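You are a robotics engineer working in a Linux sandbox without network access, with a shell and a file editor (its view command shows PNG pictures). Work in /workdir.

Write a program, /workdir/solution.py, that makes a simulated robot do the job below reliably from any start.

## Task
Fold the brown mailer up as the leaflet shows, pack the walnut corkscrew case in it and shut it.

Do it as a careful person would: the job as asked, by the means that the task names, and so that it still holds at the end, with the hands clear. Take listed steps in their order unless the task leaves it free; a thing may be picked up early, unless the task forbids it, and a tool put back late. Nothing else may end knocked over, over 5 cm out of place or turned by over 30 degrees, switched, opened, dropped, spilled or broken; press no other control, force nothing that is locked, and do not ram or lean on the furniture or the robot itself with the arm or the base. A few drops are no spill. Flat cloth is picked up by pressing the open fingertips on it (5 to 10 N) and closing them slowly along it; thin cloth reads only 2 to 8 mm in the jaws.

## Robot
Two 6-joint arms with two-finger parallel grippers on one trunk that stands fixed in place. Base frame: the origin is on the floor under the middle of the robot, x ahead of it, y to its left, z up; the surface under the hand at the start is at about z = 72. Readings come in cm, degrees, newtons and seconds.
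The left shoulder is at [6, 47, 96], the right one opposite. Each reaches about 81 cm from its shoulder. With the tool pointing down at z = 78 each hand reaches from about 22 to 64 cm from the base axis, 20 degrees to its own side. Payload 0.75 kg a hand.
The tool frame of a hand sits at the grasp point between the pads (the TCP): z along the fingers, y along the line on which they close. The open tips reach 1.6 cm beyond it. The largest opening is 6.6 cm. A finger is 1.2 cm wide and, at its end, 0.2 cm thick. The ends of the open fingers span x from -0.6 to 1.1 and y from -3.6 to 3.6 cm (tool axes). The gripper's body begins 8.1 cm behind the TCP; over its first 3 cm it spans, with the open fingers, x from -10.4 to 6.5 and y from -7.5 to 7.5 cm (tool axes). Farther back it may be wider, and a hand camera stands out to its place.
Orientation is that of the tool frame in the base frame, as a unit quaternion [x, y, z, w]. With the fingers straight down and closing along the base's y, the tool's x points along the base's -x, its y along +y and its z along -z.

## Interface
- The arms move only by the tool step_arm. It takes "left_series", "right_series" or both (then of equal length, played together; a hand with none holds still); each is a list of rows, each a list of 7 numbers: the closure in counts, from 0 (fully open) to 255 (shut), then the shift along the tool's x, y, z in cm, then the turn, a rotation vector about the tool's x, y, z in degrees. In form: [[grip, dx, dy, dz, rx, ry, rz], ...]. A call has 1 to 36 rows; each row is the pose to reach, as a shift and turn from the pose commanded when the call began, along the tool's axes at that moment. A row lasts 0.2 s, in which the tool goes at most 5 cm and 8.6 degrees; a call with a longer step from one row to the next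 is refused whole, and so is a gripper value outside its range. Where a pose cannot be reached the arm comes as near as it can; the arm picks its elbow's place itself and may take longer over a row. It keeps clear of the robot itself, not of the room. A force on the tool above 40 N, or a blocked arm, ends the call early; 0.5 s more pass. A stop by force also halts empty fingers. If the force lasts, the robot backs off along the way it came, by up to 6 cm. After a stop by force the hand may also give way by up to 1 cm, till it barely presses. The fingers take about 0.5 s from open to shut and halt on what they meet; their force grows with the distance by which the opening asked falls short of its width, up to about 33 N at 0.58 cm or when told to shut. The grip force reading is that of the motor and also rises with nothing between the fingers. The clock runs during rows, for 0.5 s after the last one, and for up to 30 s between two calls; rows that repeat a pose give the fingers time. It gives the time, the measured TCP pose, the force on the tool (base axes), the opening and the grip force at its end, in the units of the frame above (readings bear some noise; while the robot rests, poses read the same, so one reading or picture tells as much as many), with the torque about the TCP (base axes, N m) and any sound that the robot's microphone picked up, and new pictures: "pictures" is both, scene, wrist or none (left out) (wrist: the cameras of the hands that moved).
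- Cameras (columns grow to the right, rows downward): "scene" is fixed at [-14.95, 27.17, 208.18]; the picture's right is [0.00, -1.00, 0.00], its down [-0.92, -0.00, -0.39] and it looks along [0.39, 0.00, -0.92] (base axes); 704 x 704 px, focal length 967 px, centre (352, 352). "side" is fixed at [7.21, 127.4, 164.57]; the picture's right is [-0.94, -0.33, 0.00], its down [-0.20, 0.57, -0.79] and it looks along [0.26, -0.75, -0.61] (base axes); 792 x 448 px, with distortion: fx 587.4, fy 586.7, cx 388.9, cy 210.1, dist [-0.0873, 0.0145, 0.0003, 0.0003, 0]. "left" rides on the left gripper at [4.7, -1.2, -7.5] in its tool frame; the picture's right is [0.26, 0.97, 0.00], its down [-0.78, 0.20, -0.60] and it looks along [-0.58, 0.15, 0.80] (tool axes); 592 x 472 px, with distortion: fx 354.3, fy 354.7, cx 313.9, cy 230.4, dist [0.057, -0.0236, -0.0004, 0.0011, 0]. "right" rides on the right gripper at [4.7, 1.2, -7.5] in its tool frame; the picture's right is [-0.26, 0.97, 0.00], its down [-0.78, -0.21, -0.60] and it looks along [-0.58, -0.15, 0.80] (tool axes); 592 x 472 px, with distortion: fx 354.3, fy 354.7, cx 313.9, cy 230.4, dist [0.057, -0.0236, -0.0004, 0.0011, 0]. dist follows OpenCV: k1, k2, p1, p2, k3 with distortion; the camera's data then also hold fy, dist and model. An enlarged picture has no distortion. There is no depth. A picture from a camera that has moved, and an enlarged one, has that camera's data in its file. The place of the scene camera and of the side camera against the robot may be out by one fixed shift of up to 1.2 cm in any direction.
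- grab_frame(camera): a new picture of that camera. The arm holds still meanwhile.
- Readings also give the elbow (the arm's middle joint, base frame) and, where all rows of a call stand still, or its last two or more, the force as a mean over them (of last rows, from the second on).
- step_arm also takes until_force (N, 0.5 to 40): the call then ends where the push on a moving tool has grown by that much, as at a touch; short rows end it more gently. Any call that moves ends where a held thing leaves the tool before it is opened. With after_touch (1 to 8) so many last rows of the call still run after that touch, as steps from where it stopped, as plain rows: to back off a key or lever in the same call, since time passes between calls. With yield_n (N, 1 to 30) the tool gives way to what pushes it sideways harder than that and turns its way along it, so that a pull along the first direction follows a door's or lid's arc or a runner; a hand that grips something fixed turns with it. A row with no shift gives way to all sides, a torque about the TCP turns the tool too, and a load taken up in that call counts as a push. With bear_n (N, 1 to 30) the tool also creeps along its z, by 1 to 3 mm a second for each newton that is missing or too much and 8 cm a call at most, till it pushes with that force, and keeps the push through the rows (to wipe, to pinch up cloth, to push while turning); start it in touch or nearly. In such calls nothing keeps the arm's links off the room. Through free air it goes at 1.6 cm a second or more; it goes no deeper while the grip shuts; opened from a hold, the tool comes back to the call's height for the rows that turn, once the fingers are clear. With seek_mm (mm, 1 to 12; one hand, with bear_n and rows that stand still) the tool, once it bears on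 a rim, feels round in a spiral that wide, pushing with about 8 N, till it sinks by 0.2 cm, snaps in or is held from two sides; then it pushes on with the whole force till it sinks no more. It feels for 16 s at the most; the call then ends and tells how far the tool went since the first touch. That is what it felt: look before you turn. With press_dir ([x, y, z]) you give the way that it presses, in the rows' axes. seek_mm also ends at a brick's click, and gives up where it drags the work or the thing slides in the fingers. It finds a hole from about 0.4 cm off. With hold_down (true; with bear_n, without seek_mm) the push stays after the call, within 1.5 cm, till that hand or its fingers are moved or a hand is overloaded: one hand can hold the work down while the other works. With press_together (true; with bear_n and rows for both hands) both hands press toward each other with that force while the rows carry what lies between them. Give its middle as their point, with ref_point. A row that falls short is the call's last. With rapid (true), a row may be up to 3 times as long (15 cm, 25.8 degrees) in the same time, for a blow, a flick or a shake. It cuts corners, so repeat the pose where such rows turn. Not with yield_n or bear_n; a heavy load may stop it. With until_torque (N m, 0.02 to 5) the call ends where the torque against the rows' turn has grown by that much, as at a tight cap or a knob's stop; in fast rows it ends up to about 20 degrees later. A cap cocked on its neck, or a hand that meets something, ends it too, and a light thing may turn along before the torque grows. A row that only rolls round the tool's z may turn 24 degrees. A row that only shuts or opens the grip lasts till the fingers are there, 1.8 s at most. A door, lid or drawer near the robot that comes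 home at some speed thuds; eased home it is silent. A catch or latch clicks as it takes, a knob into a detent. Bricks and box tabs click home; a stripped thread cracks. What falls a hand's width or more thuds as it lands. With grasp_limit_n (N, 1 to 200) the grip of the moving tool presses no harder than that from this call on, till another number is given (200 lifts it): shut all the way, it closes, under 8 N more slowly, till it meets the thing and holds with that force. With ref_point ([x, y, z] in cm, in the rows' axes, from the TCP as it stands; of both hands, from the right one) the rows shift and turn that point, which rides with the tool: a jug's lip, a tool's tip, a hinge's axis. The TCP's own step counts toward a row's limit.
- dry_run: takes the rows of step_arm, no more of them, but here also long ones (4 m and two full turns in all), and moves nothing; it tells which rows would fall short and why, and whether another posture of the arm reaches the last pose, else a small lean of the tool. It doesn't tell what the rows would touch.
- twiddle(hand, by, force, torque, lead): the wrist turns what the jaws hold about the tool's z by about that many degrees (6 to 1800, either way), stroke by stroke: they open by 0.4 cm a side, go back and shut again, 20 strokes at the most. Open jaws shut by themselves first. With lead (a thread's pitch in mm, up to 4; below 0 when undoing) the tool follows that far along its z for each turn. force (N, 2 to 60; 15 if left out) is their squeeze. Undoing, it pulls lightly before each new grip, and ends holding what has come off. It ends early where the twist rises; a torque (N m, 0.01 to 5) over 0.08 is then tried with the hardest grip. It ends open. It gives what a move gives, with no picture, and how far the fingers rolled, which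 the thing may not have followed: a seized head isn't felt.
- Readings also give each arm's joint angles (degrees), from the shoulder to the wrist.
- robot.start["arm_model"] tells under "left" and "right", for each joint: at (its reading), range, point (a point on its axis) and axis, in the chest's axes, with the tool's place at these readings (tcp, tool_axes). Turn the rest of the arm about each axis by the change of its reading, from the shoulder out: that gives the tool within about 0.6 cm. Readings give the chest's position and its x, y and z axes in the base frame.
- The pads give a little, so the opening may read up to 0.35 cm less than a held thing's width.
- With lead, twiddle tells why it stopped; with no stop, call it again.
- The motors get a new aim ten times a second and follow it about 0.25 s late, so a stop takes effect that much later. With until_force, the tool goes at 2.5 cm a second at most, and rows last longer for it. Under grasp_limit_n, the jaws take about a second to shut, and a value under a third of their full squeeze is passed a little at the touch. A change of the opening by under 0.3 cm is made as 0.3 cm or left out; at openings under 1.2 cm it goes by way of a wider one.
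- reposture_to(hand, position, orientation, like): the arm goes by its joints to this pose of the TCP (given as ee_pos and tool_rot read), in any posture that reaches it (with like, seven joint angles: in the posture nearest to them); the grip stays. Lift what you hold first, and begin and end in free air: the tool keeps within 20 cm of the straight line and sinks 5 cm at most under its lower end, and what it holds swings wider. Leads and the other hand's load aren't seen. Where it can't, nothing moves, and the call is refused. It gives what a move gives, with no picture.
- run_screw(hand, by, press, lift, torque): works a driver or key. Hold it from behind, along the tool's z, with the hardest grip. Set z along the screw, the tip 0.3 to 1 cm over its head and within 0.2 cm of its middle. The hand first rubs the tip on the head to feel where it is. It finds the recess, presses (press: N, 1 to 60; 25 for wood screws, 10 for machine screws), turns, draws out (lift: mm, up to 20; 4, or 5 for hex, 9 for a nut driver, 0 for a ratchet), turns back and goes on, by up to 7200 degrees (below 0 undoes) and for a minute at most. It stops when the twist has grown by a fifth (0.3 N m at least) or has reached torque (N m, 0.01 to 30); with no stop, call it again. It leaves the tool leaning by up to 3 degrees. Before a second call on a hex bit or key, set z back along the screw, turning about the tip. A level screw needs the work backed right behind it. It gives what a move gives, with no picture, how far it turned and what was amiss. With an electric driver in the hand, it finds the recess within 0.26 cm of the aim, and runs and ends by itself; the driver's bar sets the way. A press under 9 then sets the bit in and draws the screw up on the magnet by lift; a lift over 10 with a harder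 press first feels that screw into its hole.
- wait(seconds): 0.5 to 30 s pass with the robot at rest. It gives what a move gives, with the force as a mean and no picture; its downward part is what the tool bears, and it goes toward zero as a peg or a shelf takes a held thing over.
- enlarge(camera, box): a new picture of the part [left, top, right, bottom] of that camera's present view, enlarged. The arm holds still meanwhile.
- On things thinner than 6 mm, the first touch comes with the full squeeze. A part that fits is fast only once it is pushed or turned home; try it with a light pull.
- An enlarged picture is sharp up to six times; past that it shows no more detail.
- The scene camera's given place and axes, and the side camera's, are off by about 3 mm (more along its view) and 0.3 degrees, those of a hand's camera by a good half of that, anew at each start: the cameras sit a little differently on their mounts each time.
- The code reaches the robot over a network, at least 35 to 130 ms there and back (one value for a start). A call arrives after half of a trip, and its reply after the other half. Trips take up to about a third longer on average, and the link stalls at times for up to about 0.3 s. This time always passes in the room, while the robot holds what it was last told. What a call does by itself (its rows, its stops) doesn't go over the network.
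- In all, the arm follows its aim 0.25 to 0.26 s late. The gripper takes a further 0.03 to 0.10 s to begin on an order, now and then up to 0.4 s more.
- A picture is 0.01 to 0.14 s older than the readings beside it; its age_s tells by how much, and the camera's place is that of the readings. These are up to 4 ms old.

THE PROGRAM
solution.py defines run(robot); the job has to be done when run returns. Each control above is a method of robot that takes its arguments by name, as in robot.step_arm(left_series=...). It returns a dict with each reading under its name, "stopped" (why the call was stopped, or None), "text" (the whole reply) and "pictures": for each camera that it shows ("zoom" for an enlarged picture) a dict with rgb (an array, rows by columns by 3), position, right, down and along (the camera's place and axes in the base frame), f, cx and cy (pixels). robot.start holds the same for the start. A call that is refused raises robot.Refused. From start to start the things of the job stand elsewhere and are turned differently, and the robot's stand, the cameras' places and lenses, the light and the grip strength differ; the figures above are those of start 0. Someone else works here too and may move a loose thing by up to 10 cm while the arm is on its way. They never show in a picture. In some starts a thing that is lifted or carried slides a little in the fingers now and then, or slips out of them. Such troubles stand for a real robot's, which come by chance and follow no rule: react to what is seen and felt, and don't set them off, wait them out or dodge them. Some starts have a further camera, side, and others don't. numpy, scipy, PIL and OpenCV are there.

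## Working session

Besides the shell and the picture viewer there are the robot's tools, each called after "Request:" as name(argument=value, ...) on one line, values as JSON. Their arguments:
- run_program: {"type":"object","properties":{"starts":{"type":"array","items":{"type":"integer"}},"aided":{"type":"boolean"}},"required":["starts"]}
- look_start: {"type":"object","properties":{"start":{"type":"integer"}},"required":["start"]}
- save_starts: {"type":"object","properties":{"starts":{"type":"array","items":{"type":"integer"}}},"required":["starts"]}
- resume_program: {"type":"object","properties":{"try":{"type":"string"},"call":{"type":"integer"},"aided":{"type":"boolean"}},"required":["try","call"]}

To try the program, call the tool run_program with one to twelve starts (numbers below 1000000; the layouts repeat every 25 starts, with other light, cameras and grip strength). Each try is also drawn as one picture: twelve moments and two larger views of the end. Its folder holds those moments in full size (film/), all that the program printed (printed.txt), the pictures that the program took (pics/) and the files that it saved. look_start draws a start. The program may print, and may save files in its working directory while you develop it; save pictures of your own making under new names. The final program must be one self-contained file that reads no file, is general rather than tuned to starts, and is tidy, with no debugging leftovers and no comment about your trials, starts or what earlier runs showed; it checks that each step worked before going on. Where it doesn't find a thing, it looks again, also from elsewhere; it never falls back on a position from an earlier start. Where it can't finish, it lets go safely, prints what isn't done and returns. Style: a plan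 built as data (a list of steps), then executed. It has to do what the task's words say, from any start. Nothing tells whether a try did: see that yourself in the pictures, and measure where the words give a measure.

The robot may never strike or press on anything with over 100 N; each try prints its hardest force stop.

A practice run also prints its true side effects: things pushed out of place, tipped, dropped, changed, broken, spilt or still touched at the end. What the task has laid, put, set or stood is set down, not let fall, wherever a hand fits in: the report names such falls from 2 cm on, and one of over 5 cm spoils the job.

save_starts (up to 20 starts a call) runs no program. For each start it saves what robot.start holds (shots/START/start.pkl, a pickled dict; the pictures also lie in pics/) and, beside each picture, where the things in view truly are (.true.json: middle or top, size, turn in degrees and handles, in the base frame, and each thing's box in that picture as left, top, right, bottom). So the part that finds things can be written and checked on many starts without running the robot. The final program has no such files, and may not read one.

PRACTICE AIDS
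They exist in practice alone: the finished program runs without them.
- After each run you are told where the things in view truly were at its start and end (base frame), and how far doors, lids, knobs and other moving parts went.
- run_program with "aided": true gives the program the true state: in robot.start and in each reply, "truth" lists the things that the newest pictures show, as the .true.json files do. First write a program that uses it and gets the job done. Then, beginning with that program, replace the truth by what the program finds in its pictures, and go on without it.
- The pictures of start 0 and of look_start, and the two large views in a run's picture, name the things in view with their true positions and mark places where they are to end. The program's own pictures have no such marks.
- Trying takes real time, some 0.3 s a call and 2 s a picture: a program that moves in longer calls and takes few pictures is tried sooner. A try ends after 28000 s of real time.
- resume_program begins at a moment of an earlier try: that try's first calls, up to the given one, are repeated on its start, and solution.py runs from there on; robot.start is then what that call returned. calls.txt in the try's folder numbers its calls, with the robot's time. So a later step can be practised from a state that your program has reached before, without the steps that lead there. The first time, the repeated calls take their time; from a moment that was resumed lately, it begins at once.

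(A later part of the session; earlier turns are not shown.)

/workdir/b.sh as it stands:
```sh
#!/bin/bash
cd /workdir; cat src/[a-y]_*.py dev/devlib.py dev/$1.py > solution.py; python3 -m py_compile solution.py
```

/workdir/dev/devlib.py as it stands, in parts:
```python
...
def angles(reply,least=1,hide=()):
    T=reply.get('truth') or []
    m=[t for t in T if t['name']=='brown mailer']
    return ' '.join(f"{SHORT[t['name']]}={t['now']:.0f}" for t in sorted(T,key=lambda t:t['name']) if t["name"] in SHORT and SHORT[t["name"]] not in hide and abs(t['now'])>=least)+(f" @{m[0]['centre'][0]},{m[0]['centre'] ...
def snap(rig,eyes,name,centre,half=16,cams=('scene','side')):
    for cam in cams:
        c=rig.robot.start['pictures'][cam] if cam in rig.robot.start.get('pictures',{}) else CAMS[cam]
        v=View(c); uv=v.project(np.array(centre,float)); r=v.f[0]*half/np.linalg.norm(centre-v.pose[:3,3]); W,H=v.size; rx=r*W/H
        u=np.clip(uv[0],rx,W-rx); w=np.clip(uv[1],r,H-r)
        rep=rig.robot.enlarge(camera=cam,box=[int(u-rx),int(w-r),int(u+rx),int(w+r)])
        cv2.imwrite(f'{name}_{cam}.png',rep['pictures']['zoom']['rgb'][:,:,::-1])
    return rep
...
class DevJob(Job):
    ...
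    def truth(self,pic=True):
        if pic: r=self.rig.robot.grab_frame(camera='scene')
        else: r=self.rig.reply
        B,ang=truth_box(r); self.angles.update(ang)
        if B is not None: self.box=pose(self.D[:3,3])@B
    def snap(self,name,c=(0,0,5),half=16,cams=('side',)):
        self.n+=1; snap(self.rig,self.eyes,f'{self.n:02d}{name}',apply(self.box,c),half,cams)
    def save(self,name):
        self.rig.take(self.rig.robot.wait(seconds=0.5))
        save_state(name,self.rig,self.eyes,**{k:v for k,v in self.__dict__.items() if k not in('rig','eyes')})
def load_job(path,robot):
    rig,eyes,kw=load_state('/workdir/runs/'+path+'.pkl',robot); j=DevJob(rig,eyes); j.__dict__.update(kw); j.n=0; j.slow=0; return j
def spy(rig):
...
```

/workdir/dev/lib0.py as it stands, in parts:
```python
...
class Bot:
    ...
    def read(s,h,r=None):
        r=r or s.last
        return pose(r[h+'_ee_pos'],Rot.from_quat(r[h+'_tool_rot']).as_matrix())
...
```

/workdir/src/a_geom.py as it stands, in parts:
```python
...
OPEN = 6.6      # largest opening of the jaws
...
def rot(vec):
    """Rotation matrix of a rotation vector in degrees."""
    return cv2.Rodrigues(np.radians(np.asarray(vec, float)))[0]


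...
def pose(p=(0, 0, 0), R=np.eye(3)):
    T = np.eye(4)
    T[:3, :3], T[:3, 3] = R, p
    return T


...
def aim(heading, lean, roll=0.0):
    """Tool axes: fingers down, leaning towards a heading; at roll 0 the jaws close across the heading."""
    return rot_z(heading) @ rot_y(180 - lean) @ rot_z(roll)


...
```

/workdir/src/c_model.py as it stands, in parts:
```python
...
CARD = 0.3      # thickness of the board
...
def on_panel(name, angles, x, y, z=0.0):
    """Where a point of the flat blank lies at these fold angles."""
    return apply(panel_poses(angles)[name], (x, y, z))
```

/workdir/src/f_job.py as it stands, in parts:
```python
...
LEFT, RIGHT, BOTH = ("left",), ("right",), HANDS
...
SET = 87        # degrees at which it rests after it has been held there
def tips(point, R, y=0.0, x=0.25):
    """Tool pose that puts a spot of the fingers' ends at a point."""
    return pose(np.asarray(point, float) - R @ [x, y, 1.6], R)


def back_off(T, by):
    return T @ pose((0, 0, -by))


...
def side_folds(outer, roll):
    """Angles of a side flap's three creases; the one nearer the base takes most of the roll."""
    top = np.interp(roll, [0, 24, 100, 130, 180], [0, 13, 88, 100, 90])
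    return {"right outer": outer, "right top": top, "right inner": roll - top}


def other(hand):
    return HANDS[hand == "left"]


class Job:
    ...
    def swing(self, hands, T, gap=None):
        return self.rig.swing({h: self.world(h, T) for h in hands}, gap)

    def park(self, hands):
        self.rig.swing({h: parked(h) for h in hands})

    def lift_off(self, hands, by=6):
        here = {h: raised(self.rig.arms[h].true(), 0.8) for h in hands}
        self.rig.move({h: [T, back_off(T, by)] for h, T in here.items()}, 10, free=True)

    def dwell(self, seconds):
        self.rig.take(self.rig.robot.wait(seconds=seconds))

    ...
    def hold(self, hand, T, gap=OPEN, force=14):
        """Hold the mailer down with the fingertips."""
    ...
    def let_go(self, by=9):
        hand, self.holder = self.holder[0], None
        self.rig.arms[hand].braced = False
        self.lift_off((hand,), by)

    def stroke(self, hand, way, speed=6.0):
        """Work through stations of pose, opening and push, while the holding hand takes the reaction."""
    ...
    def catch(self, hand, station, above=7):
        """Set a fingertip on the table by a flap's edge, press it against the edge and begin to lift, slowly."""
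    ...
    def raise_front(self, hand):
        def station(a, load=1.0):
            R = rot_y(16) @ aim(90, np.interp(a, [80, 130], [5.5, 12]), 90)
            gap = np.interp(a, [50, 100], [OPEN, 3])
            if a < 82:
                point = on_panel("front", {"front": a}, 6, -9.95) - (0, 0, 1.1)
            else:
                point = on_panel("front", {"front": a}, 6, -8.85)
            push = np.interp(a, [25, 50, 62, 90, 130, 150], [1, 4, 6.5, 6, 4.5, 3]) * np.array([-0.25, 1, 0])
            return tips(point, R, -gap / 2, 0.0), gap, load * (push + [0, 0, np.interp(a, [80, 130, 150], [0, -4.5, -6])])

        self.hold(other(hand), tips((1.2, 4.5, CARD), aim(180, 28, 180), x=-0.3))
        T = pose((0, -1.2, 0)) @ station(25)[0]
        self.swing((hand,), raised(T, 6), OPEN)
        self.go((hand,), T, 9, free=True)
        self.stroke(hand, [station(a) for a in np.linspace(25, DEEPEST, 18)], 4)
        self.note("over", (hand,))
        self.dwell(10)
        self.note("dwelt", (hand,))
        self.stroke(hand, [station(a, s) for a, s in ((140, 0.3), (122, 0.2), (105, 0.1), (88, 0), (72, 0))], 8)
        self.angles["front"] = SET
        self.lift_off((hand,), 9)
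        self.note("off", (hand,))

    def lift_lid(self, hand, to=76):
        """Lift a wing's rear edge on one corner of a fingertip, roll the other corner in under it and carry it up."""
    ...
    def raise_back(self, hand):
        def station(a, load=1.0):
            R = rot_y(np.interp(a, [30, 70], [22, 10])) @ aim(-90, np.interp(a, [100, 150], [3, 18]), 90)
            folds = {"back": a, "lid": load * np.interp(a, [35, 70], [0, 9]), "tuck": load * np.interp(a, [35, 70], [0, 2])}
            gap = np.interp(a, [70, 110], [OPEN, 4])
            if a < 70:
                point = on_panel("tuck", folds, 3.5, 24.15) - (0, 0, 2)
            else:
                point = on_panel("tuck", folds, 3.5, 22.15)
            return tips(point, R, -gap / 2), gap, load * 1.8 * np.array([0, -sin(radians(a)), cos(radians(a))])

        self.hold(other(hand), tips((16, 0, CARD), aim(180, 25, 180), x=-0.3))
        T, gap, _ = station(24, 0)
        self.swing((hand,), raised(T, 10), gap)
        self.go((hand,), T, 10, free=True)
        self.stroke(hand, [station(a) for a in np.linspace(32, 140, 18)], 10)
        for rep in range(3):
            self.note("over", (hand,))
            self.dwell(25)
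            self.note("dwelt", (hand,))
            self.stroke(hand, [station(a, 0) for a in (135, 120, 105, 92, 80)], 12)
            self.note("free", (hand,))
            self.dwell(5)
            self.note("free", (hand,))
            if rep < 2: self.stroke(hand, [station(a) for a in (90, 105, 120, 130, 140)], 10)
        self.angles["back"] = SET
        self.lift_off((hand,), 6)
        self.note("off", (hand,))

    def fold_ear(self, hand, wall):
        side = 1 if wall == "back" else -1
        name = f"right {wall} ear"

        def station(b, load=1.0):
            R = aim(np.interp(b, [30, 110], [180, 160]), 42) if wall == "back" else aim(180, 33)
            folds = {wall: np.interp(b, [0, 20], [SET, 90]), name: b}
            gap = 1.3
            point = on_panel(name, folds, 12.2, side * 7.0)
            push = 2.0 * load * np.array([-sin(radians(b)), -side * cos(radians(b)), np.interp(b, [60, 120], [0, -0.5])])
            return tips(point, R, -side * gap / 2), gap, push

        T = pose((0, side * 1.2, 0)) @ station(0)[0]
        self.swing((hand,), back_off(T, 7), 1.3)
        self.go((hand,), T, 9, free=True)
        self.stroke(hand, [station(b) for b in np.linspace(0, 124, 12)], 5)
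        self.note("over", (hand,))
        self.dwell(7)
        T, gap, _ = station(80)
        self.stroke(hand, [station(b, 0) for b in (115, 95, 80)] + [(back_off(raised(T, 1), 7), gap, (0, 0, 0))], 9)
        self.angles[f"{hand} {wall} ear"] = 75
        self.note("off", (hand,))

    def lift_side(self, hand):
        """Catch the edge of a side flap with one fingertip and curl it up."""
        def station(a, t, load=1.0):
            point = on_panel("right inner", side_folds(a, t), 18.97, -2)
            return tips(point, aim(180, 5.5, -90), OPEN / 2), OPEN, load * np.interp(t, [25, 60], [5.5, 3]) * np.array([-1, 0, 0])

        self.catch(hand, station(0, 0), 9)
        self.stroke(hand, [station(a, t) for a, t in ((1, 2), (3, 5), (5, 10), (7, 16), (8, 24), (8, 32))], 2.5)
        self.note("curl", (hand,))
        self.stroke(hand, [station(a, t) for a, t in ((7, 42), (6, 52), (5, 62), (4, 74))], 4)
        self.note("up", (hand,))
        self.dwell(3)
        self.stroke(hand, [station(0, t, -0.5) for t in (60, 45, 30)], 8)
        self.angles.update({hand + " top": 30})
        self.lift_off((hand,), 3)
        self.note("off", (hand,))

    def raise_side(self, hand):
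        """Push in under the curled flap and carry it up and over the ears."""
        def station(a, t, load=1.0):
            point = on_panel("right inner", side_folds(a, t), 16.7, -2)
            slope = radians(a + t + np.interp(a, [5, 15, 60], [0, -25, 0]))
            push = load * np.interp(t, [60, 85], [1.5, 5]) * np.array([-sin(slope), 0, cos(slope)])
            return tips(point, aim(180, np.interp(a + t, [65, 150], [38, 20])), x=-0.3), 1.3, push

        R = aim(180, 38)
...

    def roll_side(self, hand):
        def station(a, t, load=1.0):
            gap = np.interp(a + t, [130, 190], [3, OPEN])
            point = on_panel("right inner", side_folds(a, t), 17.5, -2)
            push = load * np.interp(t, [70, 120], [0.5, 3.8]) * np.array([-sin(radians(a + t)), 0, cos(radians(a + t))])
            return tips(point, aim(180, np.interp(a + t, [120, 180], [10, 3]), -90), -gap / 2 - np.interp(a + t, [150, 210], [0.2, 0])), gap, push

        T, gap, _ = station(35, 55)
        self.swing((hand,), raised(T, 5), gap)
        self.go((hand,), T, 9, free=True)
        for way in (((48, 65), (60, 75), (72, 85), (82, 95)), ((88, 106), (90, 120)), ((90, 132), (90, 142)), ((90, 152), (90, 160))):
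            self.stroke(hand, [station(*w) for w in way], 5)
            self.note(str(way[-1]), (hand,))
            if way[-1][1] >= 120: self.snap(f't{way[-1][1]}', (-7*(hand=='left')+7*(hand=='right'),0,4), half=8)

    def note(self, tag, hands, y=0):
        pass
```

```bash
cd /workdir; python3 - <<'E'
s=open('src/f_job.py').read()
a=s.index('        for rep in range(3):'); b=s.index('        self.angles["back"] = SET')
s=s[:a]+'''        self.note("over", (hand,))
        self.dwell(7)
        self.stroke(hand, [station(a, 0) for a in (135, 120, 105, 92, 80)], 12)
'''+s[b:]
s=s.replace('self.angles["back"] = SET','self.angles["back"] = 82')
s=s.replace("np.interp(b, [0, 20], [SET, 90])","np.interp(b, [0, 20], [self.angles[wall], 90])")
a=s.index('    def lift_side('); b=s.index('    def roll_side(')
s=s[:a]+'''    def lift_side(self, hand):
        """Lift a side flap's edge on one corner of a fingertip, roll the other corner in under it and carry it up."""
        def station(a, tilt, turn, load=1.0):
            edge = on_panel("right inner", side_folds(a, np.interp(a, [0, 12, 85], [0, 17, 30]) * (0.5 + 0.5 * load)), 18.97, -3.3)
            R = rot((-tilt, 0, 0)) @ aim(180 + turn, 5.5 + 0.2 * tilt, -90)
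            push = np.interp(a, [8, 16, 40, 85], [6, 4, 2.5, 2]) * np.array([-1, 0, 0])
            return tips(edge - (0, 0, np.interp(a, [35, 70], [0, 1.2])), R, gap / 2, -0.3), gap, load * push

        gap = 3.0
        self.catch(hand, station(0, 0, 14), 9)
        self.stroke(hand, [station(a, 0, 14) for a in (1.3, 2.5, 4, 5.5)], 2.5)
        self.note("lifted", (hand,))
        self.stroke(hand, [station(6.5, 13, 14), station(7.5, 26, 14), station(7.5, 26, -6)], 2.5)
        self.note("rolled", (hand,))
        self.stroke(hand, [station(a, 26, -6) for a in (10, 13, 17, 22, 27)], 3)
        self.note("past", (hand,))
        self.stroke(hand, [station(a, np.interp(a, [27, 55], [26, 3]), -3) for a in (35, 45, 55, 65, 75, 85)], 5)
        self.note("up", (hand,))
        self.dwell(4)
        self.stroke(hand, [station(a, 3, 0, 0) for a in (70, 55, 40, 32)], 9)
        self.angles.update({hand + " outer": 45, hand + " top": 10})
        self.lift_off((hand,), 4)
        self.note("off", (hand,))

'''+s[b:]
open('src/f_job.py','w').write(s)
E
cat > dev/e21.py <<'E'


def run(robot):
    j=load_job('037_start2/s3',robot); rig=j.rig; spy(rig); j.truth(); j.angles['front']=88
    j.park(RIGHT)
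    j.lift_lid('left')
    j.let_go(); j.truth()
    j.raise_back('left'); j.swing(LEFT,pose((20,0,24),aim(180,20,0))); j.let_go(); j.truth()
    for hand in ('left','right'):
        j.swing((hand,),pose((20,-1,18),aim(180,30,0)),OPEN)
        j.hold(other(hand), tips((2.7, -0.8, CARD), aim(90, 12, 180), x=-0.3))
        for wall in ('back','front'):
            j.fold_ear(hand,wall)
        j.swing((hand,),pose((22,-1,18),aim(180,30,0)),OPEN)
        j.let_go(12); j.truth()
    j.save('s6')
    j.swing(RIGHT,pose((20,-1,20),aim(180,25,90)),OPEN)
    j.hold('right', tips((2.5,-1.8,CARD),aim(180,25,180),x=-0.3),2)
    j.swing(LEFT,pose((20,-2,14),aim(180,5,-90)),OPEN)
    j.slow=4; j.hide=('rfe','rbe')
    j.lift_side('left'); j.truth(); j.snap('side',half=14); j.save('s7')
E
cat dev/e15.py; ./b.sh e21; python3 dev/fake.py | tail -22
```

```text
def run(robot):
    j=load_job('031_start2/s6',robot); rig=j.rig; spy(rig); j.truth()
    hand='left'; j.hide=('rfe','rbe')
    j.swing((hand,),pose((20,-2,18),aim(180,10,-90)),OPEN)
    j.hold(other(hand), tips((2.5, -1.8, CARD), aim(180, 25, 180), x=-0.3),2)
    j.lift_side(hand); j.truth(); j.save('s7')
    j.raise_side(hand); j.roll_side(hand); j.save('s8')
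held    r[ 63  56  67 -11  53 -113] low=5.9 plat=4.8 card=2.1(front) fing=1.2(front)
lifted  l[ 38 58 53  6 76 -53] hh=4.3 low=5.9 plat=5.3 fing=0.2(left wing) Hcard=2.7
rolled  l[ 30 46 84 44 46 -75] hh=5.2 low=6.0 fing=0.1(left wing) Hcard=2.7
past    l[ 30 37 90 41 47 -71] low=5.9 fing=0.1(left wing) Hcard=2.7
up      l[ 42 26 94 13 57 -49] hh=3.1 low=5.9 plat=5.8 HH=2.7 card=4.2 fing=0.0(left wing) Hcard=1.6(lid)
off     l[ 31 39 69 13 69 -48] hh=3.5 low=5.9 plat=5.3 HH=4.7 card=4.9 fing=0.2(left wing) Hcard=2.7
held    r[ 40 38 109 48 27 85] low=3.8 plat=4.4 card=2.9 fing=1.5(front)
over    l[ 58 27 98 20 58 -50] low=3.8 plat=5.8 card=2.4(tuck) fing=0.1(lid) Hcard=1.6(right wing)
off     l[ 45 29 66  7 82 -50] low=3.8 card=5.9 fing=0.6(tuck) Hcard=1.6(right wing)
held    r[ 63  55  68  -9  53 -114] low=4.6 plat=4.5 card=0.3(tuck) fing=0.5(front)
over    l[ 44  34 122 134  23 -161] hh=2.4 low=3.7 plat=4.1 q5=23.2 HH=2.2 card=0.5(tuck) fing=0.1(left back ear) Hcard=1.0(lid)
off     l[ 33  18 134 100  28 -143] hh=3.2 low=3.8 plat=4.7 q5=23.7 HH=2.6 card=0.7(tuck) fing=1.6(left front ear) Hcard=1.0(lid)
over    l[ 44  33 116  74  25 -120] hh=0.9 low=5.3 plat=4.0 q5=24.4 HH=0.9 card=0.1(left wing) fing=0.0(left front ear) Hcard=1.8(front)
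off     l[ 35  17 126  59  31 -111] hh=1.9 low=5.4 plat=4.7 q5=24.7 HH=1.4 card=0.1(left wing) fing=0.2(left back ear) Hcard=1.8(front)
held    l[ 60  45  89 -16  46 -113] plat=4.1 card=2.3(lid) fing=0.1(left front ear)
over    r[ 49  40 105 110  16 -127] hh=2.3 low=3.7 plat=3.9 q5=16.4 HH=2.2 card=0.5(tuck) fing=0.1(right back ear) Hcard=1.0(lid)
off     r[ 40  25 119  88  26 -119] hh=3.2 low=3.8 plat=4.3 q5=16.7 HH=2.6 card=0.7(tuck) fing=1.8(right wing) Hcard=1.0(lid)
over    r[ 49 40 99 59 27 -94] hh=0.8 low=5.3 plat=3.8 q5=23.3 HH=0.9 card=0.1(right wing) fing=0.1(right back ear) Hcard=1.0(left front ear)
off     r[ 41 25 110 53 33 -93] hh=1.8 low=5.4 plat=4.3 HH=1.4 card=0.1(right wing) fing=0.2(right back ear) Hcard=1.0(left front ear)
held    r[ 55 48 86 31 32 116] hh=0.1(free) low=3.4 plat=3.7 card=0.6(right wing) fing=0.1(front)
lifted  l[ 45  26 121  9  31 -161] hh=4.8 low=3.4 plat=3.6 card=4.3 fing=1.7(left top) Hcard=0.2(front)
FAILED the left hand cannot reach [31.  20.9 75.7]Traceback (most recent call last):
  File "/workdir/dev/fake.py", line 62, in stroke
    INS.append(1); _stroke(j,hand,way,*a,**k); INS.clear()
                   ~~~~~~~^^^^^^^^^^^^^^^^^^^
  File "/workdir/solution.py", line 691, in stroke
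    ways = {hand: [self.rig.arms[hand].loaded(self.world(hand, T), F) for (T, _, _), F in zip(way, pushes)]}
                   ~~~~~~~~~~~~~~~~~~~~~~~~~~^^^^^^^^^^^^^^^^^^^^^^^^
  File "/workdir/solution.py", line 150, in loaded
    q = self.reach(T)
  File "/workdir/solution.py", line 186, in reach
    raise Failed(f"the {self.hand} hand cannot reach {np.round(T[:3, 3], 1)}")
solution.Failed: the left hand cannot reach [31.  20.9 75.7]
```

```bash
cd /workdir; python3 - <<'E'
s=open('src/f_job.py').read()
s=s.replace('''18.97, -3.3)
            R = rot((-tilt, 0, 0)) @ aim(180 + turn, 5.5 + 0.2 * tilt, -90)''','''18.97, 1.9)
            R = rot((tilt, 0, 0)) @ aim(180 + turn, 5.5 + 0.1 * tilt, -90)''')
s=s.replace("R, gap / 2, -0.3), gap, load * push\n\n        gap = 3.0","R, gap / 2, 0.8), gap, load * push\n\n        gap = 3.0")
s=s.replace("np.interp(a, [27, 55], [26, 3]), -3)","np.interp(a, [27, 55], [26, 18]), -3)").replace("station(a, 3, 0, 0) for a in (70","station(a, 18, 0, 0) for a in (70")
open('src/f_job.py','w').write(s)
E
cat > dev/e21.py <<'E'


def run(robot):
    j=load_job('037_start2/s3',robot); rig=j.rig; spy(rig); j.truth(); j.angles['front']=88
    j.park(RIGHT)
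    j.lift_lid('left'); j.let_go()
    for hand in ('left','right'):
        j.swing((hand,),pose((20,-1,18),aim(180,30,0)),OPEN); j.truth()
        j.hold(other(hand), tips((2.7, 1.5, CARD), aim(90, 12, 180), x=-0.3))
        j.fold_ear(hand,'front')
        j.swing((hand,),pose((22,-1,18),aim(180,30,0)),OPEN)
        j.let_go(12)
    j.truth()
    j.raise_back('left'); j.swing(LEFT,pose((20,0,24),aim(180,20,0))); j.let_go(); j.truth()
    for hand in ('left','right'):
        j.swing((hand,),pose((20,-1,18),aim(180,30,0)),OPEN)
        j.swing((other(hand),),pose((14,-5,20),aim(100,12,180)),OPEN)
        j.hold(other(hand), tips((2.7, -0.8, CARD), aim(90, 12, 180), x=-0.3))
        j.fold_ear(hand,'back')
        j.swing((hand,),pose((22,-1,18),aim(180,30,0)),OPEN)
        j.let_go(12); j.truth()
    j.swing(LEFT,pose((20,-4,16),aim(180,5,-90)),OPEN)
    j.swing(RIGHT,pose((16,-4,20),aim(170,20,180)),OPEN)
    j.save('s6')
    j.hold('right', tips((2.5,-1.0,CARD),aim(180,25,180),x=-0.3),2)
    j.slow=4; j.hide=('rfe','rbe')
    j.lift_side('left'); j.truth(); j.snap('side',half=14); j.save('s7')
E
./b.sh e21; python3 dev/fake.py | tail -n +6
```

```text
off     l[ 31 39 69 13 69 -48] hh=3.5 low=5.9 plat=5.3 HH=4.7 card=4.9 fing=0.2(left wing) Hcard=2.7
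held    r[ 61  57  63  -9  55 -117] plat=4.4 card=2.6 fing=1.5(front)
over    l[ 44  33 116  74  25 -120] hh=1.1 low=5.3 plat=5.0 q5=24.4 HH=1.1 card=5.3 fing=0.0(left front ear) Hcard=3.0
off     l[ 35  17 126  59  31 -111] hh=1.8 low=5.4 q5=24.7 HH=1.5 card=5.8 fing=1.9(front) Hcard=3.0
held    l[ 57  47  86 -16  47 -116] card=2.9 fing=0.4(left front ear)
over    r[ 49 40 99 59 27 -94] hh=1.0 low=5.3 q5=23.3 HH=1.1 card=5.3 fing=0.1(right front ear) Hcard=2.0(left front ear)
off     r[ 41 25 110 53 33 -93] hh=1.8 low=5.4 HH=1.5 card=5.8 fing=1.9(front) Hcard=2.0(left front ear)
held    r[ 40 38 109 48 27 85] low=3.8 plat=6.0 card=3.7 fing=0.7(left front ear)
over    l[ 58 27 98 20 58 -50] low=3.8 plat=5.8 card=2.4(tuck) fing=0.1(lid) Hcard=1.6(right wing)
off     l[ 45 29 66  7 82 -50] low=3.8 card=5.9 fing=0.6(tuck) Hcard=1.6(right wing)
held    r[ 63  55  68  -9  53 -114] low=4.6 plat=4.5 card=2.3(lid) fing=0.1(right front ear)
over    l[ 44  34 122 134  23 -161] hh=2.4 low=3.7 plat=4.1 q5=23.2 HH=2.2 card=0.5(tuck) fing=0.1(left front ear) Hcard=1.0(lid)
off     l[ 33  18 134 100  28 -143] hh=3.2 low=3.8 plat=4.7 q5=23.7 HH=2.6 card=0.7(tuck) fing=0.1(left front ear) Hcard=1.0(lid)
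held    l[ 60  45  89 -16  46 -113] plat=4.1 card=2.3(lid) fing=0.1(left front ear)
over    r[ 49  40 105 110  16 -127] hh=2.3 low=3.7 plat=3.9 q5=16.4 HH=2.2 card=0.5(tuck) fing=0.1(right front ear) Hcard=1.0(lid)
off     r[ 40  25 119  88  26 -119] hh=3.2 low=3.8 plat=4.3 q5=16.7 HH=2.6 card=0.7(tuck) fing=0.1(right front ear) Hcard=1.0(lid)
held    r[ 54 49 85 31 33 116] low=3.4 plat=3.7 card=0.0(right wing) fing=0.1(front)
lifted  l[ 40  29 114  8  35 -165] low=3.4 card=2.2(left wing) fing=1.9(left top) Hcard=0.0(lid)
rolled  l[ 52 25 130 -88 17 -47] low=3.5 plat=2.0 q5=14.7 dq=39.4 card=3.2 fing=1.8(left top) Hcard=0.0(lid)
past    l[ 53 20 127 -62 21 -72] low=3.4 plat=2.2 q5=17.0 card=5.3 fing=2.1(left top) Hcard=0.0(lid)
up      l[ 57  27 103 -22  38 -110] hh=3.8 low=3.4 plat=2.7 q5=21.7 HH=3.2 card=2.9 fing=3.1 Hcard=0.0(lid)
off     l[ 50  11 124 -22  31 -119] hh=5.4 low=3.4 plat=4.3 q5=24.3 card=3.2 fing=1.0(left inner) Hcard=0.0(lid)
```

```bash
cd /workdir; python3 - <<'E'
s=open('src/f_job.py').read()
s=s.replace('''18.97, 1.9)
            R = rot((tilt, 0, 0)) @ aim(180 + turn, 5.5 + 0.1 * tilt, -90)''','''18.97, -3.6)
            R = rot((-tilt, 0, 0)) @ aim(180 - turn, 5.5 + 0.2 * max(tilt, 0), 90)''')
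s=s.replace("R, gap / 2, 0.8), gap, load * push\n\n        gap = 3.0","R, -gap / 2, 0.8), gap, load * push\n\n        gap = 3.0")
s=s.replace("np.interp(a, [27, 55], [26, 18]), -3)","np.interp(a, [27, 70], [26, -10]), -3)").replace("station(a, 18, 0, 0) for a in (70","station(a, -10, 0, 0) for a in (70")
s=s.replace('''aim(np.interp(b, [30, 110], [180, 160]), 42) if wall == "back" else aim(180, 33)''','''aim(np.interp(b, [30, 110], [180, 172]), 42) if wall == "back" else aim(180, 36)''')
s=s.replace('''            gap = 1.3
            point = on_panel(name, folds, 12.2, side * 7.0)''','''            point = on_panel(name, folds, 12.2, side * 7.0)''')
s=s.replace("return tips(point, R, -side * gap / 2), gap, push","return tips(point, R, side * np.interp(b, [0, 30], [0.55, 0.2])), 0, push")
s=s.replace("self.swing((hand,), back_off(T, 7), 1.3)","self.swing((hand,), back_off(T, 7), 0)")
s=s.replace("self.angles[wall], 90])","self.angles[wall], 88])")
open('src/f_job.py','w').write(s)
s=open('dev/e21.py').read()
s=s.replace("aim(180,5,-90)","aim(180,5,90)").replace("tips((2.5,-1.0,CARD),aim(180,25,180)","tips((2.5,-1.2,CARD),aim(160,25,180)").replace("pose((20,-4,16)","pose((20,-6,16)").replace("(2.7, 1.5, CARD)","(3.5, 1.5, CARD)")
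open('dev/e21.py','w').write(s)
E
./b.sh e21; python3 dev/fake.py | tail -n +7
```

```text
held    r[ 61  56  66  -9  54 -117] plat=4.4 card=2.6 fing=1.5(front)
over    l[ 44  33 119  87  26 -133] hh=2.5 low=4.9 plat=3.7 HH=2.5 card=5.3 fing=1.1(left front ear) Hcard=3.0
off     l[ 34  16 129  69  31 -121] hh=3.3 low=5.0 HH=3.0 card=5.8 fing=1.9(front) Hcard=3.0
held    l[ 57  46  88 -16  46 -116] card=2.9 fing=0.2(left front ear)
over    r[ 49  39 103  70  26 -105] hh=2.4 low=4.9 q5=24.4 HH=2.5 card=5.3 fing=0.2(right front ear) Hcard=1.4(left front ear)
off     r[ 41  25 113  62  32 -102] hh=3.4 low=5.0 HH=3.0 card=5.8 fing=1.9(front) Hcard=1.4(left front ear)
held    r[ 40 38 109 48 27 85] low=3.8 plat=5.9 card=3.7 fing=0.1(left front ear)
over    l[ 58 27 98 20 58 -50] low=3.8 plat=5.8 card=2.4(tuck) fing=0.1(lid) Hcard=1.6(right wing)
off     l[ 45 29 66  7 82 -50] low=3.8 card=5.9 fing=0.6(tuck) Hcard=1.6(right wing)
held    r[ 63  55  68  -9  53 -114] low=4.6 plat=4.5 card=2.3(lid) fing=0.1(right front ear)
over    l[ 39  36 117 103  28 -145] hh=3.1 low=3.7 plat=4.1 HH=2.8 card=0.2(left wing) fing=0.9(left wing) Hcard=1.0(right front ear)
off     l[ 29  20 129  84  34 -136] hh=3.9 low=4.0 plat=4.7 HH=3.1 card=0.1(left wing) fing=0.9(left front ear) Hcard=1.0(right front ear)
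held    l[ 60  45  89 -16  46 -113] plat=4.1 card=2.3(lid) fing=0.1(left front ear)
over    r[ 45  42 100  86  25 -116] hh=3.1 low=3.7 plat=3.9 HH=2.8 card=0.2(right wing) fing=0.9(right wing) Hcard=1.0(left front ear)
off     r[ 36  28 113  76  33 -115] hh=3.9 low=4.0 plat=4.3 HH=3.1 card=0.1(right wing) fing=0.9(right front ear) Hcard=1.0(left front ear)
held    r[ 57 47 90 19 24 148] low=3.5 plat=3.7 q5=22.2 card=1.1(lid) fing=0.0(front)
lifted  l[ 45 25 121  5 29 50] low=3.5 q5=22.7 card=4.5 fing=1.9(left top) Hcard=0.1(front)
rolled  l[ 33 36 106 30 59  5] low=3.6 q5=22.7 card=1.2(left wing) fing=2.0(left top) Hcard=0.1(front)
past    l[ 35 32 104 28 64 10] low=3.6 q5=22.8 card=2.1(left wing) fing=2.2(left top) Hcard=0.1(front)
up      l[ 59 26 102 -10 45 57] hh=3.2 low=3.6 q5=23.1 HH=2.5 card=1.9(tuck) fing=3.4 Hcard=0.1(front)
off     l[ 51 10 123 -10 39 53] hh=4.7 low=3.5 q5=23.4 card=3.2 fing=1.2(left inner) Hcard=0.1(front)
```

```bash
cd /workdir; cat src/e_eyes.py src/d_see.py
```

```text
# ---------------------------------------------------------------- looking and calibrating

class Eyes:
    """Finds things with the scene camera and calibrates the arms against the flat blank."""

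    def __init__(self, rig):
        self.rig, self.robot = rig, rig.robot
        self.scene = View(rig.robot.start["pictures"]["scene"])
        self.camera = self.scene.pose       # the scene camera's pose, corrected once the blank is measured
        self.sights = {h: [] for h in HANDS}

    def grab(self):
        view = View(self.robot.grab_frame(camera="scene")["pictures"]["scene"])
        view.pose = self.camera
        return view

    def zoom(self, points):
        """An enlarged picture of the part of the scene that holds these points."""
        uv = self.scene.project(points, self.camera)
        middle, half = (uv.max(0) + uv.min(0)) / 2, (uv.max(0) - uv.min(0)).max() / 2 + 8
        half = min(max(half, self.scene.size.min() / 12), self.scene.size.min() / 2)
        middle = np.clip(middle, half, self.scene.size - half)
        box = [int(v) for v in (*(middle - half), *(middle + half))]
        view = View(self.robot.enlarge(camera="scene", box=box)["pictures"]["zoom"])
        view.pose = self.camera
        return view

    def find_blank(self, first=False):
        """Pose of the flat blank."""
        rough, match = search_blank(self.grab())
        if match < 0.5:
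            raise Failed("the flat mailer is not in sight")
        view = self.zoom(apply(rough, np.c_[OUTLINE, np.zeros(len(OUTLINE))]))

        def placed(x):
            return rough @ pose((x[0], x[1], 0), rot_z(x[2]))

        def camera(x):
            return pose(x[3] * view.pose[:3, 2]) @ view.pose if first else view.pose

        fit = fit_outline(view, lambda x: inv(placed(x)) @ camera(x), np.array([2, 2, 5, 1.0]), (20, 8, 4, 2))
        if fit is None:
            raise Failed("the mailer's outline is not clear")
        self.camera = camera(fit[0])
        return placed(fit[0])

    def sight(self, hand, blank):
        """Take a picture of the blank from the hand and add it to the arm's calibration."""
        arm = self.rig.arms[hand]
        view = View(self.robot.grab_frame(camera=hand)["pictures"][hand])
        mount = inv(arm.read) @ view.pose
        guess = inv(blank) @ arm.true() @ mount @ nudge(arm.mount)
        if len(self.sights[hand]) < 2:
            guess = self.line_up(view, guess)
        fit = fit_outline(view, lambda x: guess @ nudge(x), np.array([1, 1, 1, 3, 3, 3.0]), (30, 15, 7, 3, 2))
        if fit is None or len(fit[1][0]) < 60:
            return False
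        points, uv, across = fit[1]
        self.sights[hand].append((view, arm.q, arm.read, mount, apply(blank, points), uv, across))
        self.calibrate(hand)
        return True

    @staticmethod
    def line_up(view, camera):
        """Turn a badly known camera till the blank's outline lies between board and table."""
        points, normals = BLANK_EDGE[0][:-14:3], BLANK_EDGE[1][:-14:3]
        tone = view.warm - table_tone(view.warm[::4, ::4], view.light[::4, ::4])
        score = ((tone > 0.25) * 1.0 - (tone < 0.1)) * (view.light > 0.45 * np.percentile(view.light, 80))

        def match(C):
            inner, outer = view.project(points - 0.6 * normals, C), view.project(points + 0.6 * normals, C)
            seen = view.inside(inner) & view.inside(outer)
            return (view.at(score, inner[seen]) - view.at(score, outer[seen])).sum()

        steps = np.arange(-9, 9.1, 1.5)
        return max((camera @ pose(R=rot([a, b, c])) for a in steps for b in steps for c in (-5, -2.5, 0, 2.5, 5)), key=match)

    def calibrate(self, hand):
        arm = self.rig.arms[hand]
        spread = np.array([1, 1, 1, 3, 3, 3, 1, 1, 0.6, 0.15, 0.15, 0.15, 0.2, 0.2, 0.2])

        def misfit(x):
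            arm.offset, arm.shift, arm.mount = x[:6], x[6:9], x[9:15]
            out = [x[:15] / spread, x[15:] / np.tile([0.04, 0.04, 0.04, 0.12, 0.12, 0.12], len(self.sights[hand]))]
            for own, (view, q, read, mount, points, uv, across) in zip(x[15:].reshape(-1, 6), self.sights[hand]):
                camera = arm.true_at(q, read) @ mount @ nudge(arm.mount) @ nudge(own)
                out.append(((view.project(points, camera) - uv) * across).sum(1) / 1.5)
            return np.concatenate(out)

        start = np.r_[arm.offset, arm.shift, arm.mount, np.zeros(6 * len(self.sights[hand]))]
        fit = least_squares(misfit, start, max_nfev=8)
        misfit(fit.x)
        self.residual = fit.x[15:].reshape(-1, 6)


def survey_poses(arm, blank):
    """Poses from which the hand's camera sees the blank, with the wrist turned various ways."""
    middle = apply(blank, [0, 4, 0])
    ray = middle - arm.shoulder
    heading = degrees(atan2(ray[1], ray[0]))
    poses = []
    for back, height, lean, roll in ((12, 21, 0, 0), (8, 16, 10, 55), (7, 12, 25, 0), (8, 16, 10, -55), (6, 19, -12, 0)):
        R = aim(heading, lean, roll)
        for nearer in range(0, 24, 3):
            T = pose(middle + back * unit(R[:, 0] * [1, 1, 0]) - nearer * unit(ray * [1, 1, 0]) + [0, 0, height], R)
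            T[0, 3] = max(T[0, 3], 25)
            if arm.solve(pose(2 * unit(ray)) @ T) is not None:
                poses.append(T)
                break
    return poses


def parked(hand):
    return pose((29, -SIDE[hand] * 33, TABLE + 32), aim(SIDE[hand] * 31, 0))


# ---------------------------------------------------------------- pictures

class View:
    """A picture with its camera."""

    def __init__(self, picture):
        self.rgb = np.asarray(picture["rgb"])
        self.f = np.array([picture["f"], picture.get("fy", picture["f"])])
        self.centre = np.array([picture["cx"], picture["cy"]]) - 0.5
        self.dist = picture.get("dist")
        axes = np.stack([picture["right"], picture["down"], picture["along"]], 1)
        self.pose = pose(picture["position"], Rotation.from_matrix(axes).as_matrix())
        self.size = np.array(self.rgb.shape[1::-1])
        image = cv2.GaussianBlur(self.rgb.astype(np.float32), (0, 0), 0.8)
        self.light = image.mean(2)
        self.warm = np.log((image[..., 0] + 6) / (image[..., 1] + 6))

    def project(self, points, camera=None):
        c = apply(inv(self.pose if camera is None else camera), points)
        depth = np.maximum(c[..., 2], 0.3 * np.linalg.norm(c, axis=-1))
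        x, y = c[..., 0] / depth, c[..., 1] / depth
        if self.dist is not None:
            k1, k2, p1, p2, k3 = self.dist
            r = np.minimum(x * x + y * y, 2.0)
            g = 1 + r * (k1 + r * (k2 + r * k3))
            x, y = x * g + 2 * p1 * x * y + p2 * (r + 2 * x * x), y * g + p1 * (r + 2 * y * y) + 2 * p2 * x * y
        return np.stack([x, y], -1) * self.f + self.centre

    def inside(self, uv, margin=3):
        return np.all((uv > margin) & (uv < self.size - margin), -1)

    @staticmethod
    def at(image, uv):
        return map_coordinates(image, [uv[..., 1], uv[..., 0]], order=1, mode="nearest")


HALF_OUTLINE = [
    (0, -8.88), (0.55, -9.0), (0.9, -9.35), (1.07, -9.95), (8.6, -9.95), (8.6, -9.78), (10.75, -9.65), (13.28, -8.2),
    (13.28, -5.87), (12.9, -5.48), (13.72, -5.33), (13.72, -4.93), (14.3, -4.9), (18.97, -4.62), (18.97, -1),
    (19.25, -0.8), (19.25, 0.8), (18.97, 1), (18.97, 4.62), (14.3, 4.9), (13.72, 4.93), (13.72, 5.33), (12.9, 5.48),
    (13.28, 5.87), (13.28, 8.2), (10.75, 9.65), (8.6, 9.78), (8.6, 9.95), (7.8, 10), (7.8, 10.2), (8.4, 10.35),
    (9.2, 10.8), (10, 11.7), (10.8, 13), (11.63, 14.45), (11.63, 17.9), (7.8, 19.3), (7.8, 20), (7.27, 20),
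    (7.27, 22.1), (7.1, 22.95), (6.68, 23.56), (6.05, 24), (5.2, 24.15), (0, 24.15)]
OUTLINE = np.array(HALF_OUTLINE + [(-x, y) for x, y in HALF_OUTLINE[-2:0:-1]])
SLOTS = [np.array([(x - 0.235, -1.08), (x - 0.235, 1.08), (x + 0.235, 1.08), (x + 0.235, -1.08)]) for x in (-8.2, 8.2)]


def edge_points(polygons, height, step=0.3):
    """Points along the longer edges of polygons, with their outward normals."""
    points, normals = [], []
    for corners in polygons:
        for a, b in zip(corners, np.roll(corners, -1, 0)):
            length = np.linalg.norm(b - a)
            n = int(length / step) if length > 0.7 else 0
            for k in range(n):
                points.append([*(a + (b - a) * (k + 0.5) / n), height])
                normals.append([(b - a)[1] / length, (a - b)[0] / length, 0])
    return np.array(points), np.array(normals)


BLANK_EDGE = edge_points([OUTLINE] + SLOTS, CARD)


def plan_view(view, height, scale):
    """Pixels of a grid of table places, with the grid's first corner."""
    corner = np.array([5.0, -45.0])
    x, y = np.meshgrid(np.arange(0, 80, 1 / scale), np.arange(0, 105, 1 / scale))
    uv = view.project(np.stack([x + corner[0], y + corner[1], np.full_like(x, height)], -1))
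    return uv, corner


def table_tone(warm, light):
    """The commonest tone among the greenest parts: that of the table."""
    tones = warm[light > 0.6 * np.median(light)]
    tones = tones[tones < np.percentile(tones, 10) + 0.08]
    return np.median(tones)


def search_blank(view):
    """Rough pose of the flat blank, and how well its outline matches."""
    scale = 2
    uv, corner = plan_view(view, TABLE + CARD, scale)
    seen = view.inside(uv)
    warm, light = view.at(view.warm, uv), view.at(view.light, uv)
    tone = warm - table_tone(warm[seen], light[seen])
    score = ((tone > 0.27) & (tone < 0.65)).astype(np.float32) - (tone < 0.07) * (light > 0.7 * np.median(light[seen]))
    score = cv2.copyMakeBorder((score * seen).astype(np.float32), 60, 60, 60, 60, cv2.BORDER_CONSTANT)
    best = (-1, None)
    for yaw in range(0, 360, 3):
        inner = np.zeros((121, 121), np.uint8)
        cv2.fillPoly(inner, [np.int32((OUTLINE @ rot_z(yaw)[:2, :2].T * scale + 60) * 16)], 1, shift=4)
        ring = cv2.dilate(inner, np.ones((9, 9), np.uint8)) - inner
        shape = (inner / inner.sum() - ring / ring.sum()).astype(np.float32) / 2
        _, top, _, where = cv2.minMaxLoc(cv2.matchTemplate(score, shape, cv2.TM_CCORR))
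        if top > best[0]:
            best = (top, flat(*(corner + np.array(where) / scale), yaw))
    return best[1], best[0]


def find_edges(view, camera, points, normals, reach):
    """Where the board truly ends near each model point: the points used, their pixels and the edges' normals."""
    uv = view.project(points, camera)
    along = view.project(points + 0.02 * np.cross([0, 0, 1], normals), camera) - uv
    across = along[:, ::-1] * [1, -1] / (np.linalg.norm(along, axis=1)[:, None] + 1e-9)
    across *= np.sign(((view.project(points + 0.02 * normals, camera) - uv) * across).sum(1))[:, None]
    rays = points - camera[:3, 3]
    use = np.flatnonzero(view.inside(uv) & (rays @ camera[:3, 2] > 0.6 * np.linalg.norm(rays, axis=1)))
    if len(use) < 10:
        return use[:0], uv[:0], across[:0]
    steps = np.arange(-reach - 5, reach + 5.1, 0.5)
    line = uv[use, None] + steps[None, :, None] * across[use, None]
    warm, light = view.at(view.warm, line), view.at(view.light, line)
    red = np.maximum(warm - np.percentile(warm, 5) - 0.15, 0) * light
    fall = red[:, 8:-12] - red[:, 12:-8]
    fall = fall * (warm[:, :-20] - warm[:, 20:] > 0.2) * (light[:, 20:] > 0.45 * light[:, :-20])
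    k = np.clip(fall.argmax(1), 1, fall.shape[1] - 2)
    a, b, c = (fall[np.arange(len(k)), k + i] for i in (-1, 0, 1))
    offset = steps[10:-10][k] + 0.6 + 0.25 * np.clip((a - c) / np.minimum(a - 2 * b + c, -1e-6), -1, 1)
    good = b > 0.06 * np.median(light[:, :-20])
    return use[good], (uv[use] + offset[:, None] * across[use])[good], across[use][good]


def fit_outline(view, camera_of, spread, reaches):
    """Fit the parameters of a camera pose in the blank's frame to the blank's outline."""
    points, normals = BLANK_EDGE
    x, found = np.zeros(len(spread)), None
    for reach in reaches:
        use, uv, across = found = find_edges(view, camera_of(x), points, normals, reach)
        if len(use) < 25:
            return None

        def misfit(x):
            return np.r_[((view.project(points[use], camera_of(x)) - uv) * across).sum(1), x / spread]

        fit = least_squares(misfit, x, loss="cauchy", f_scale=max(0.7, reach / 5))
        x, close = fit.x, np.abs(fit.fun[:len(use)]) < 1.2
    return x, (points[found[0][close]], found[1][close], found[2][close])
```

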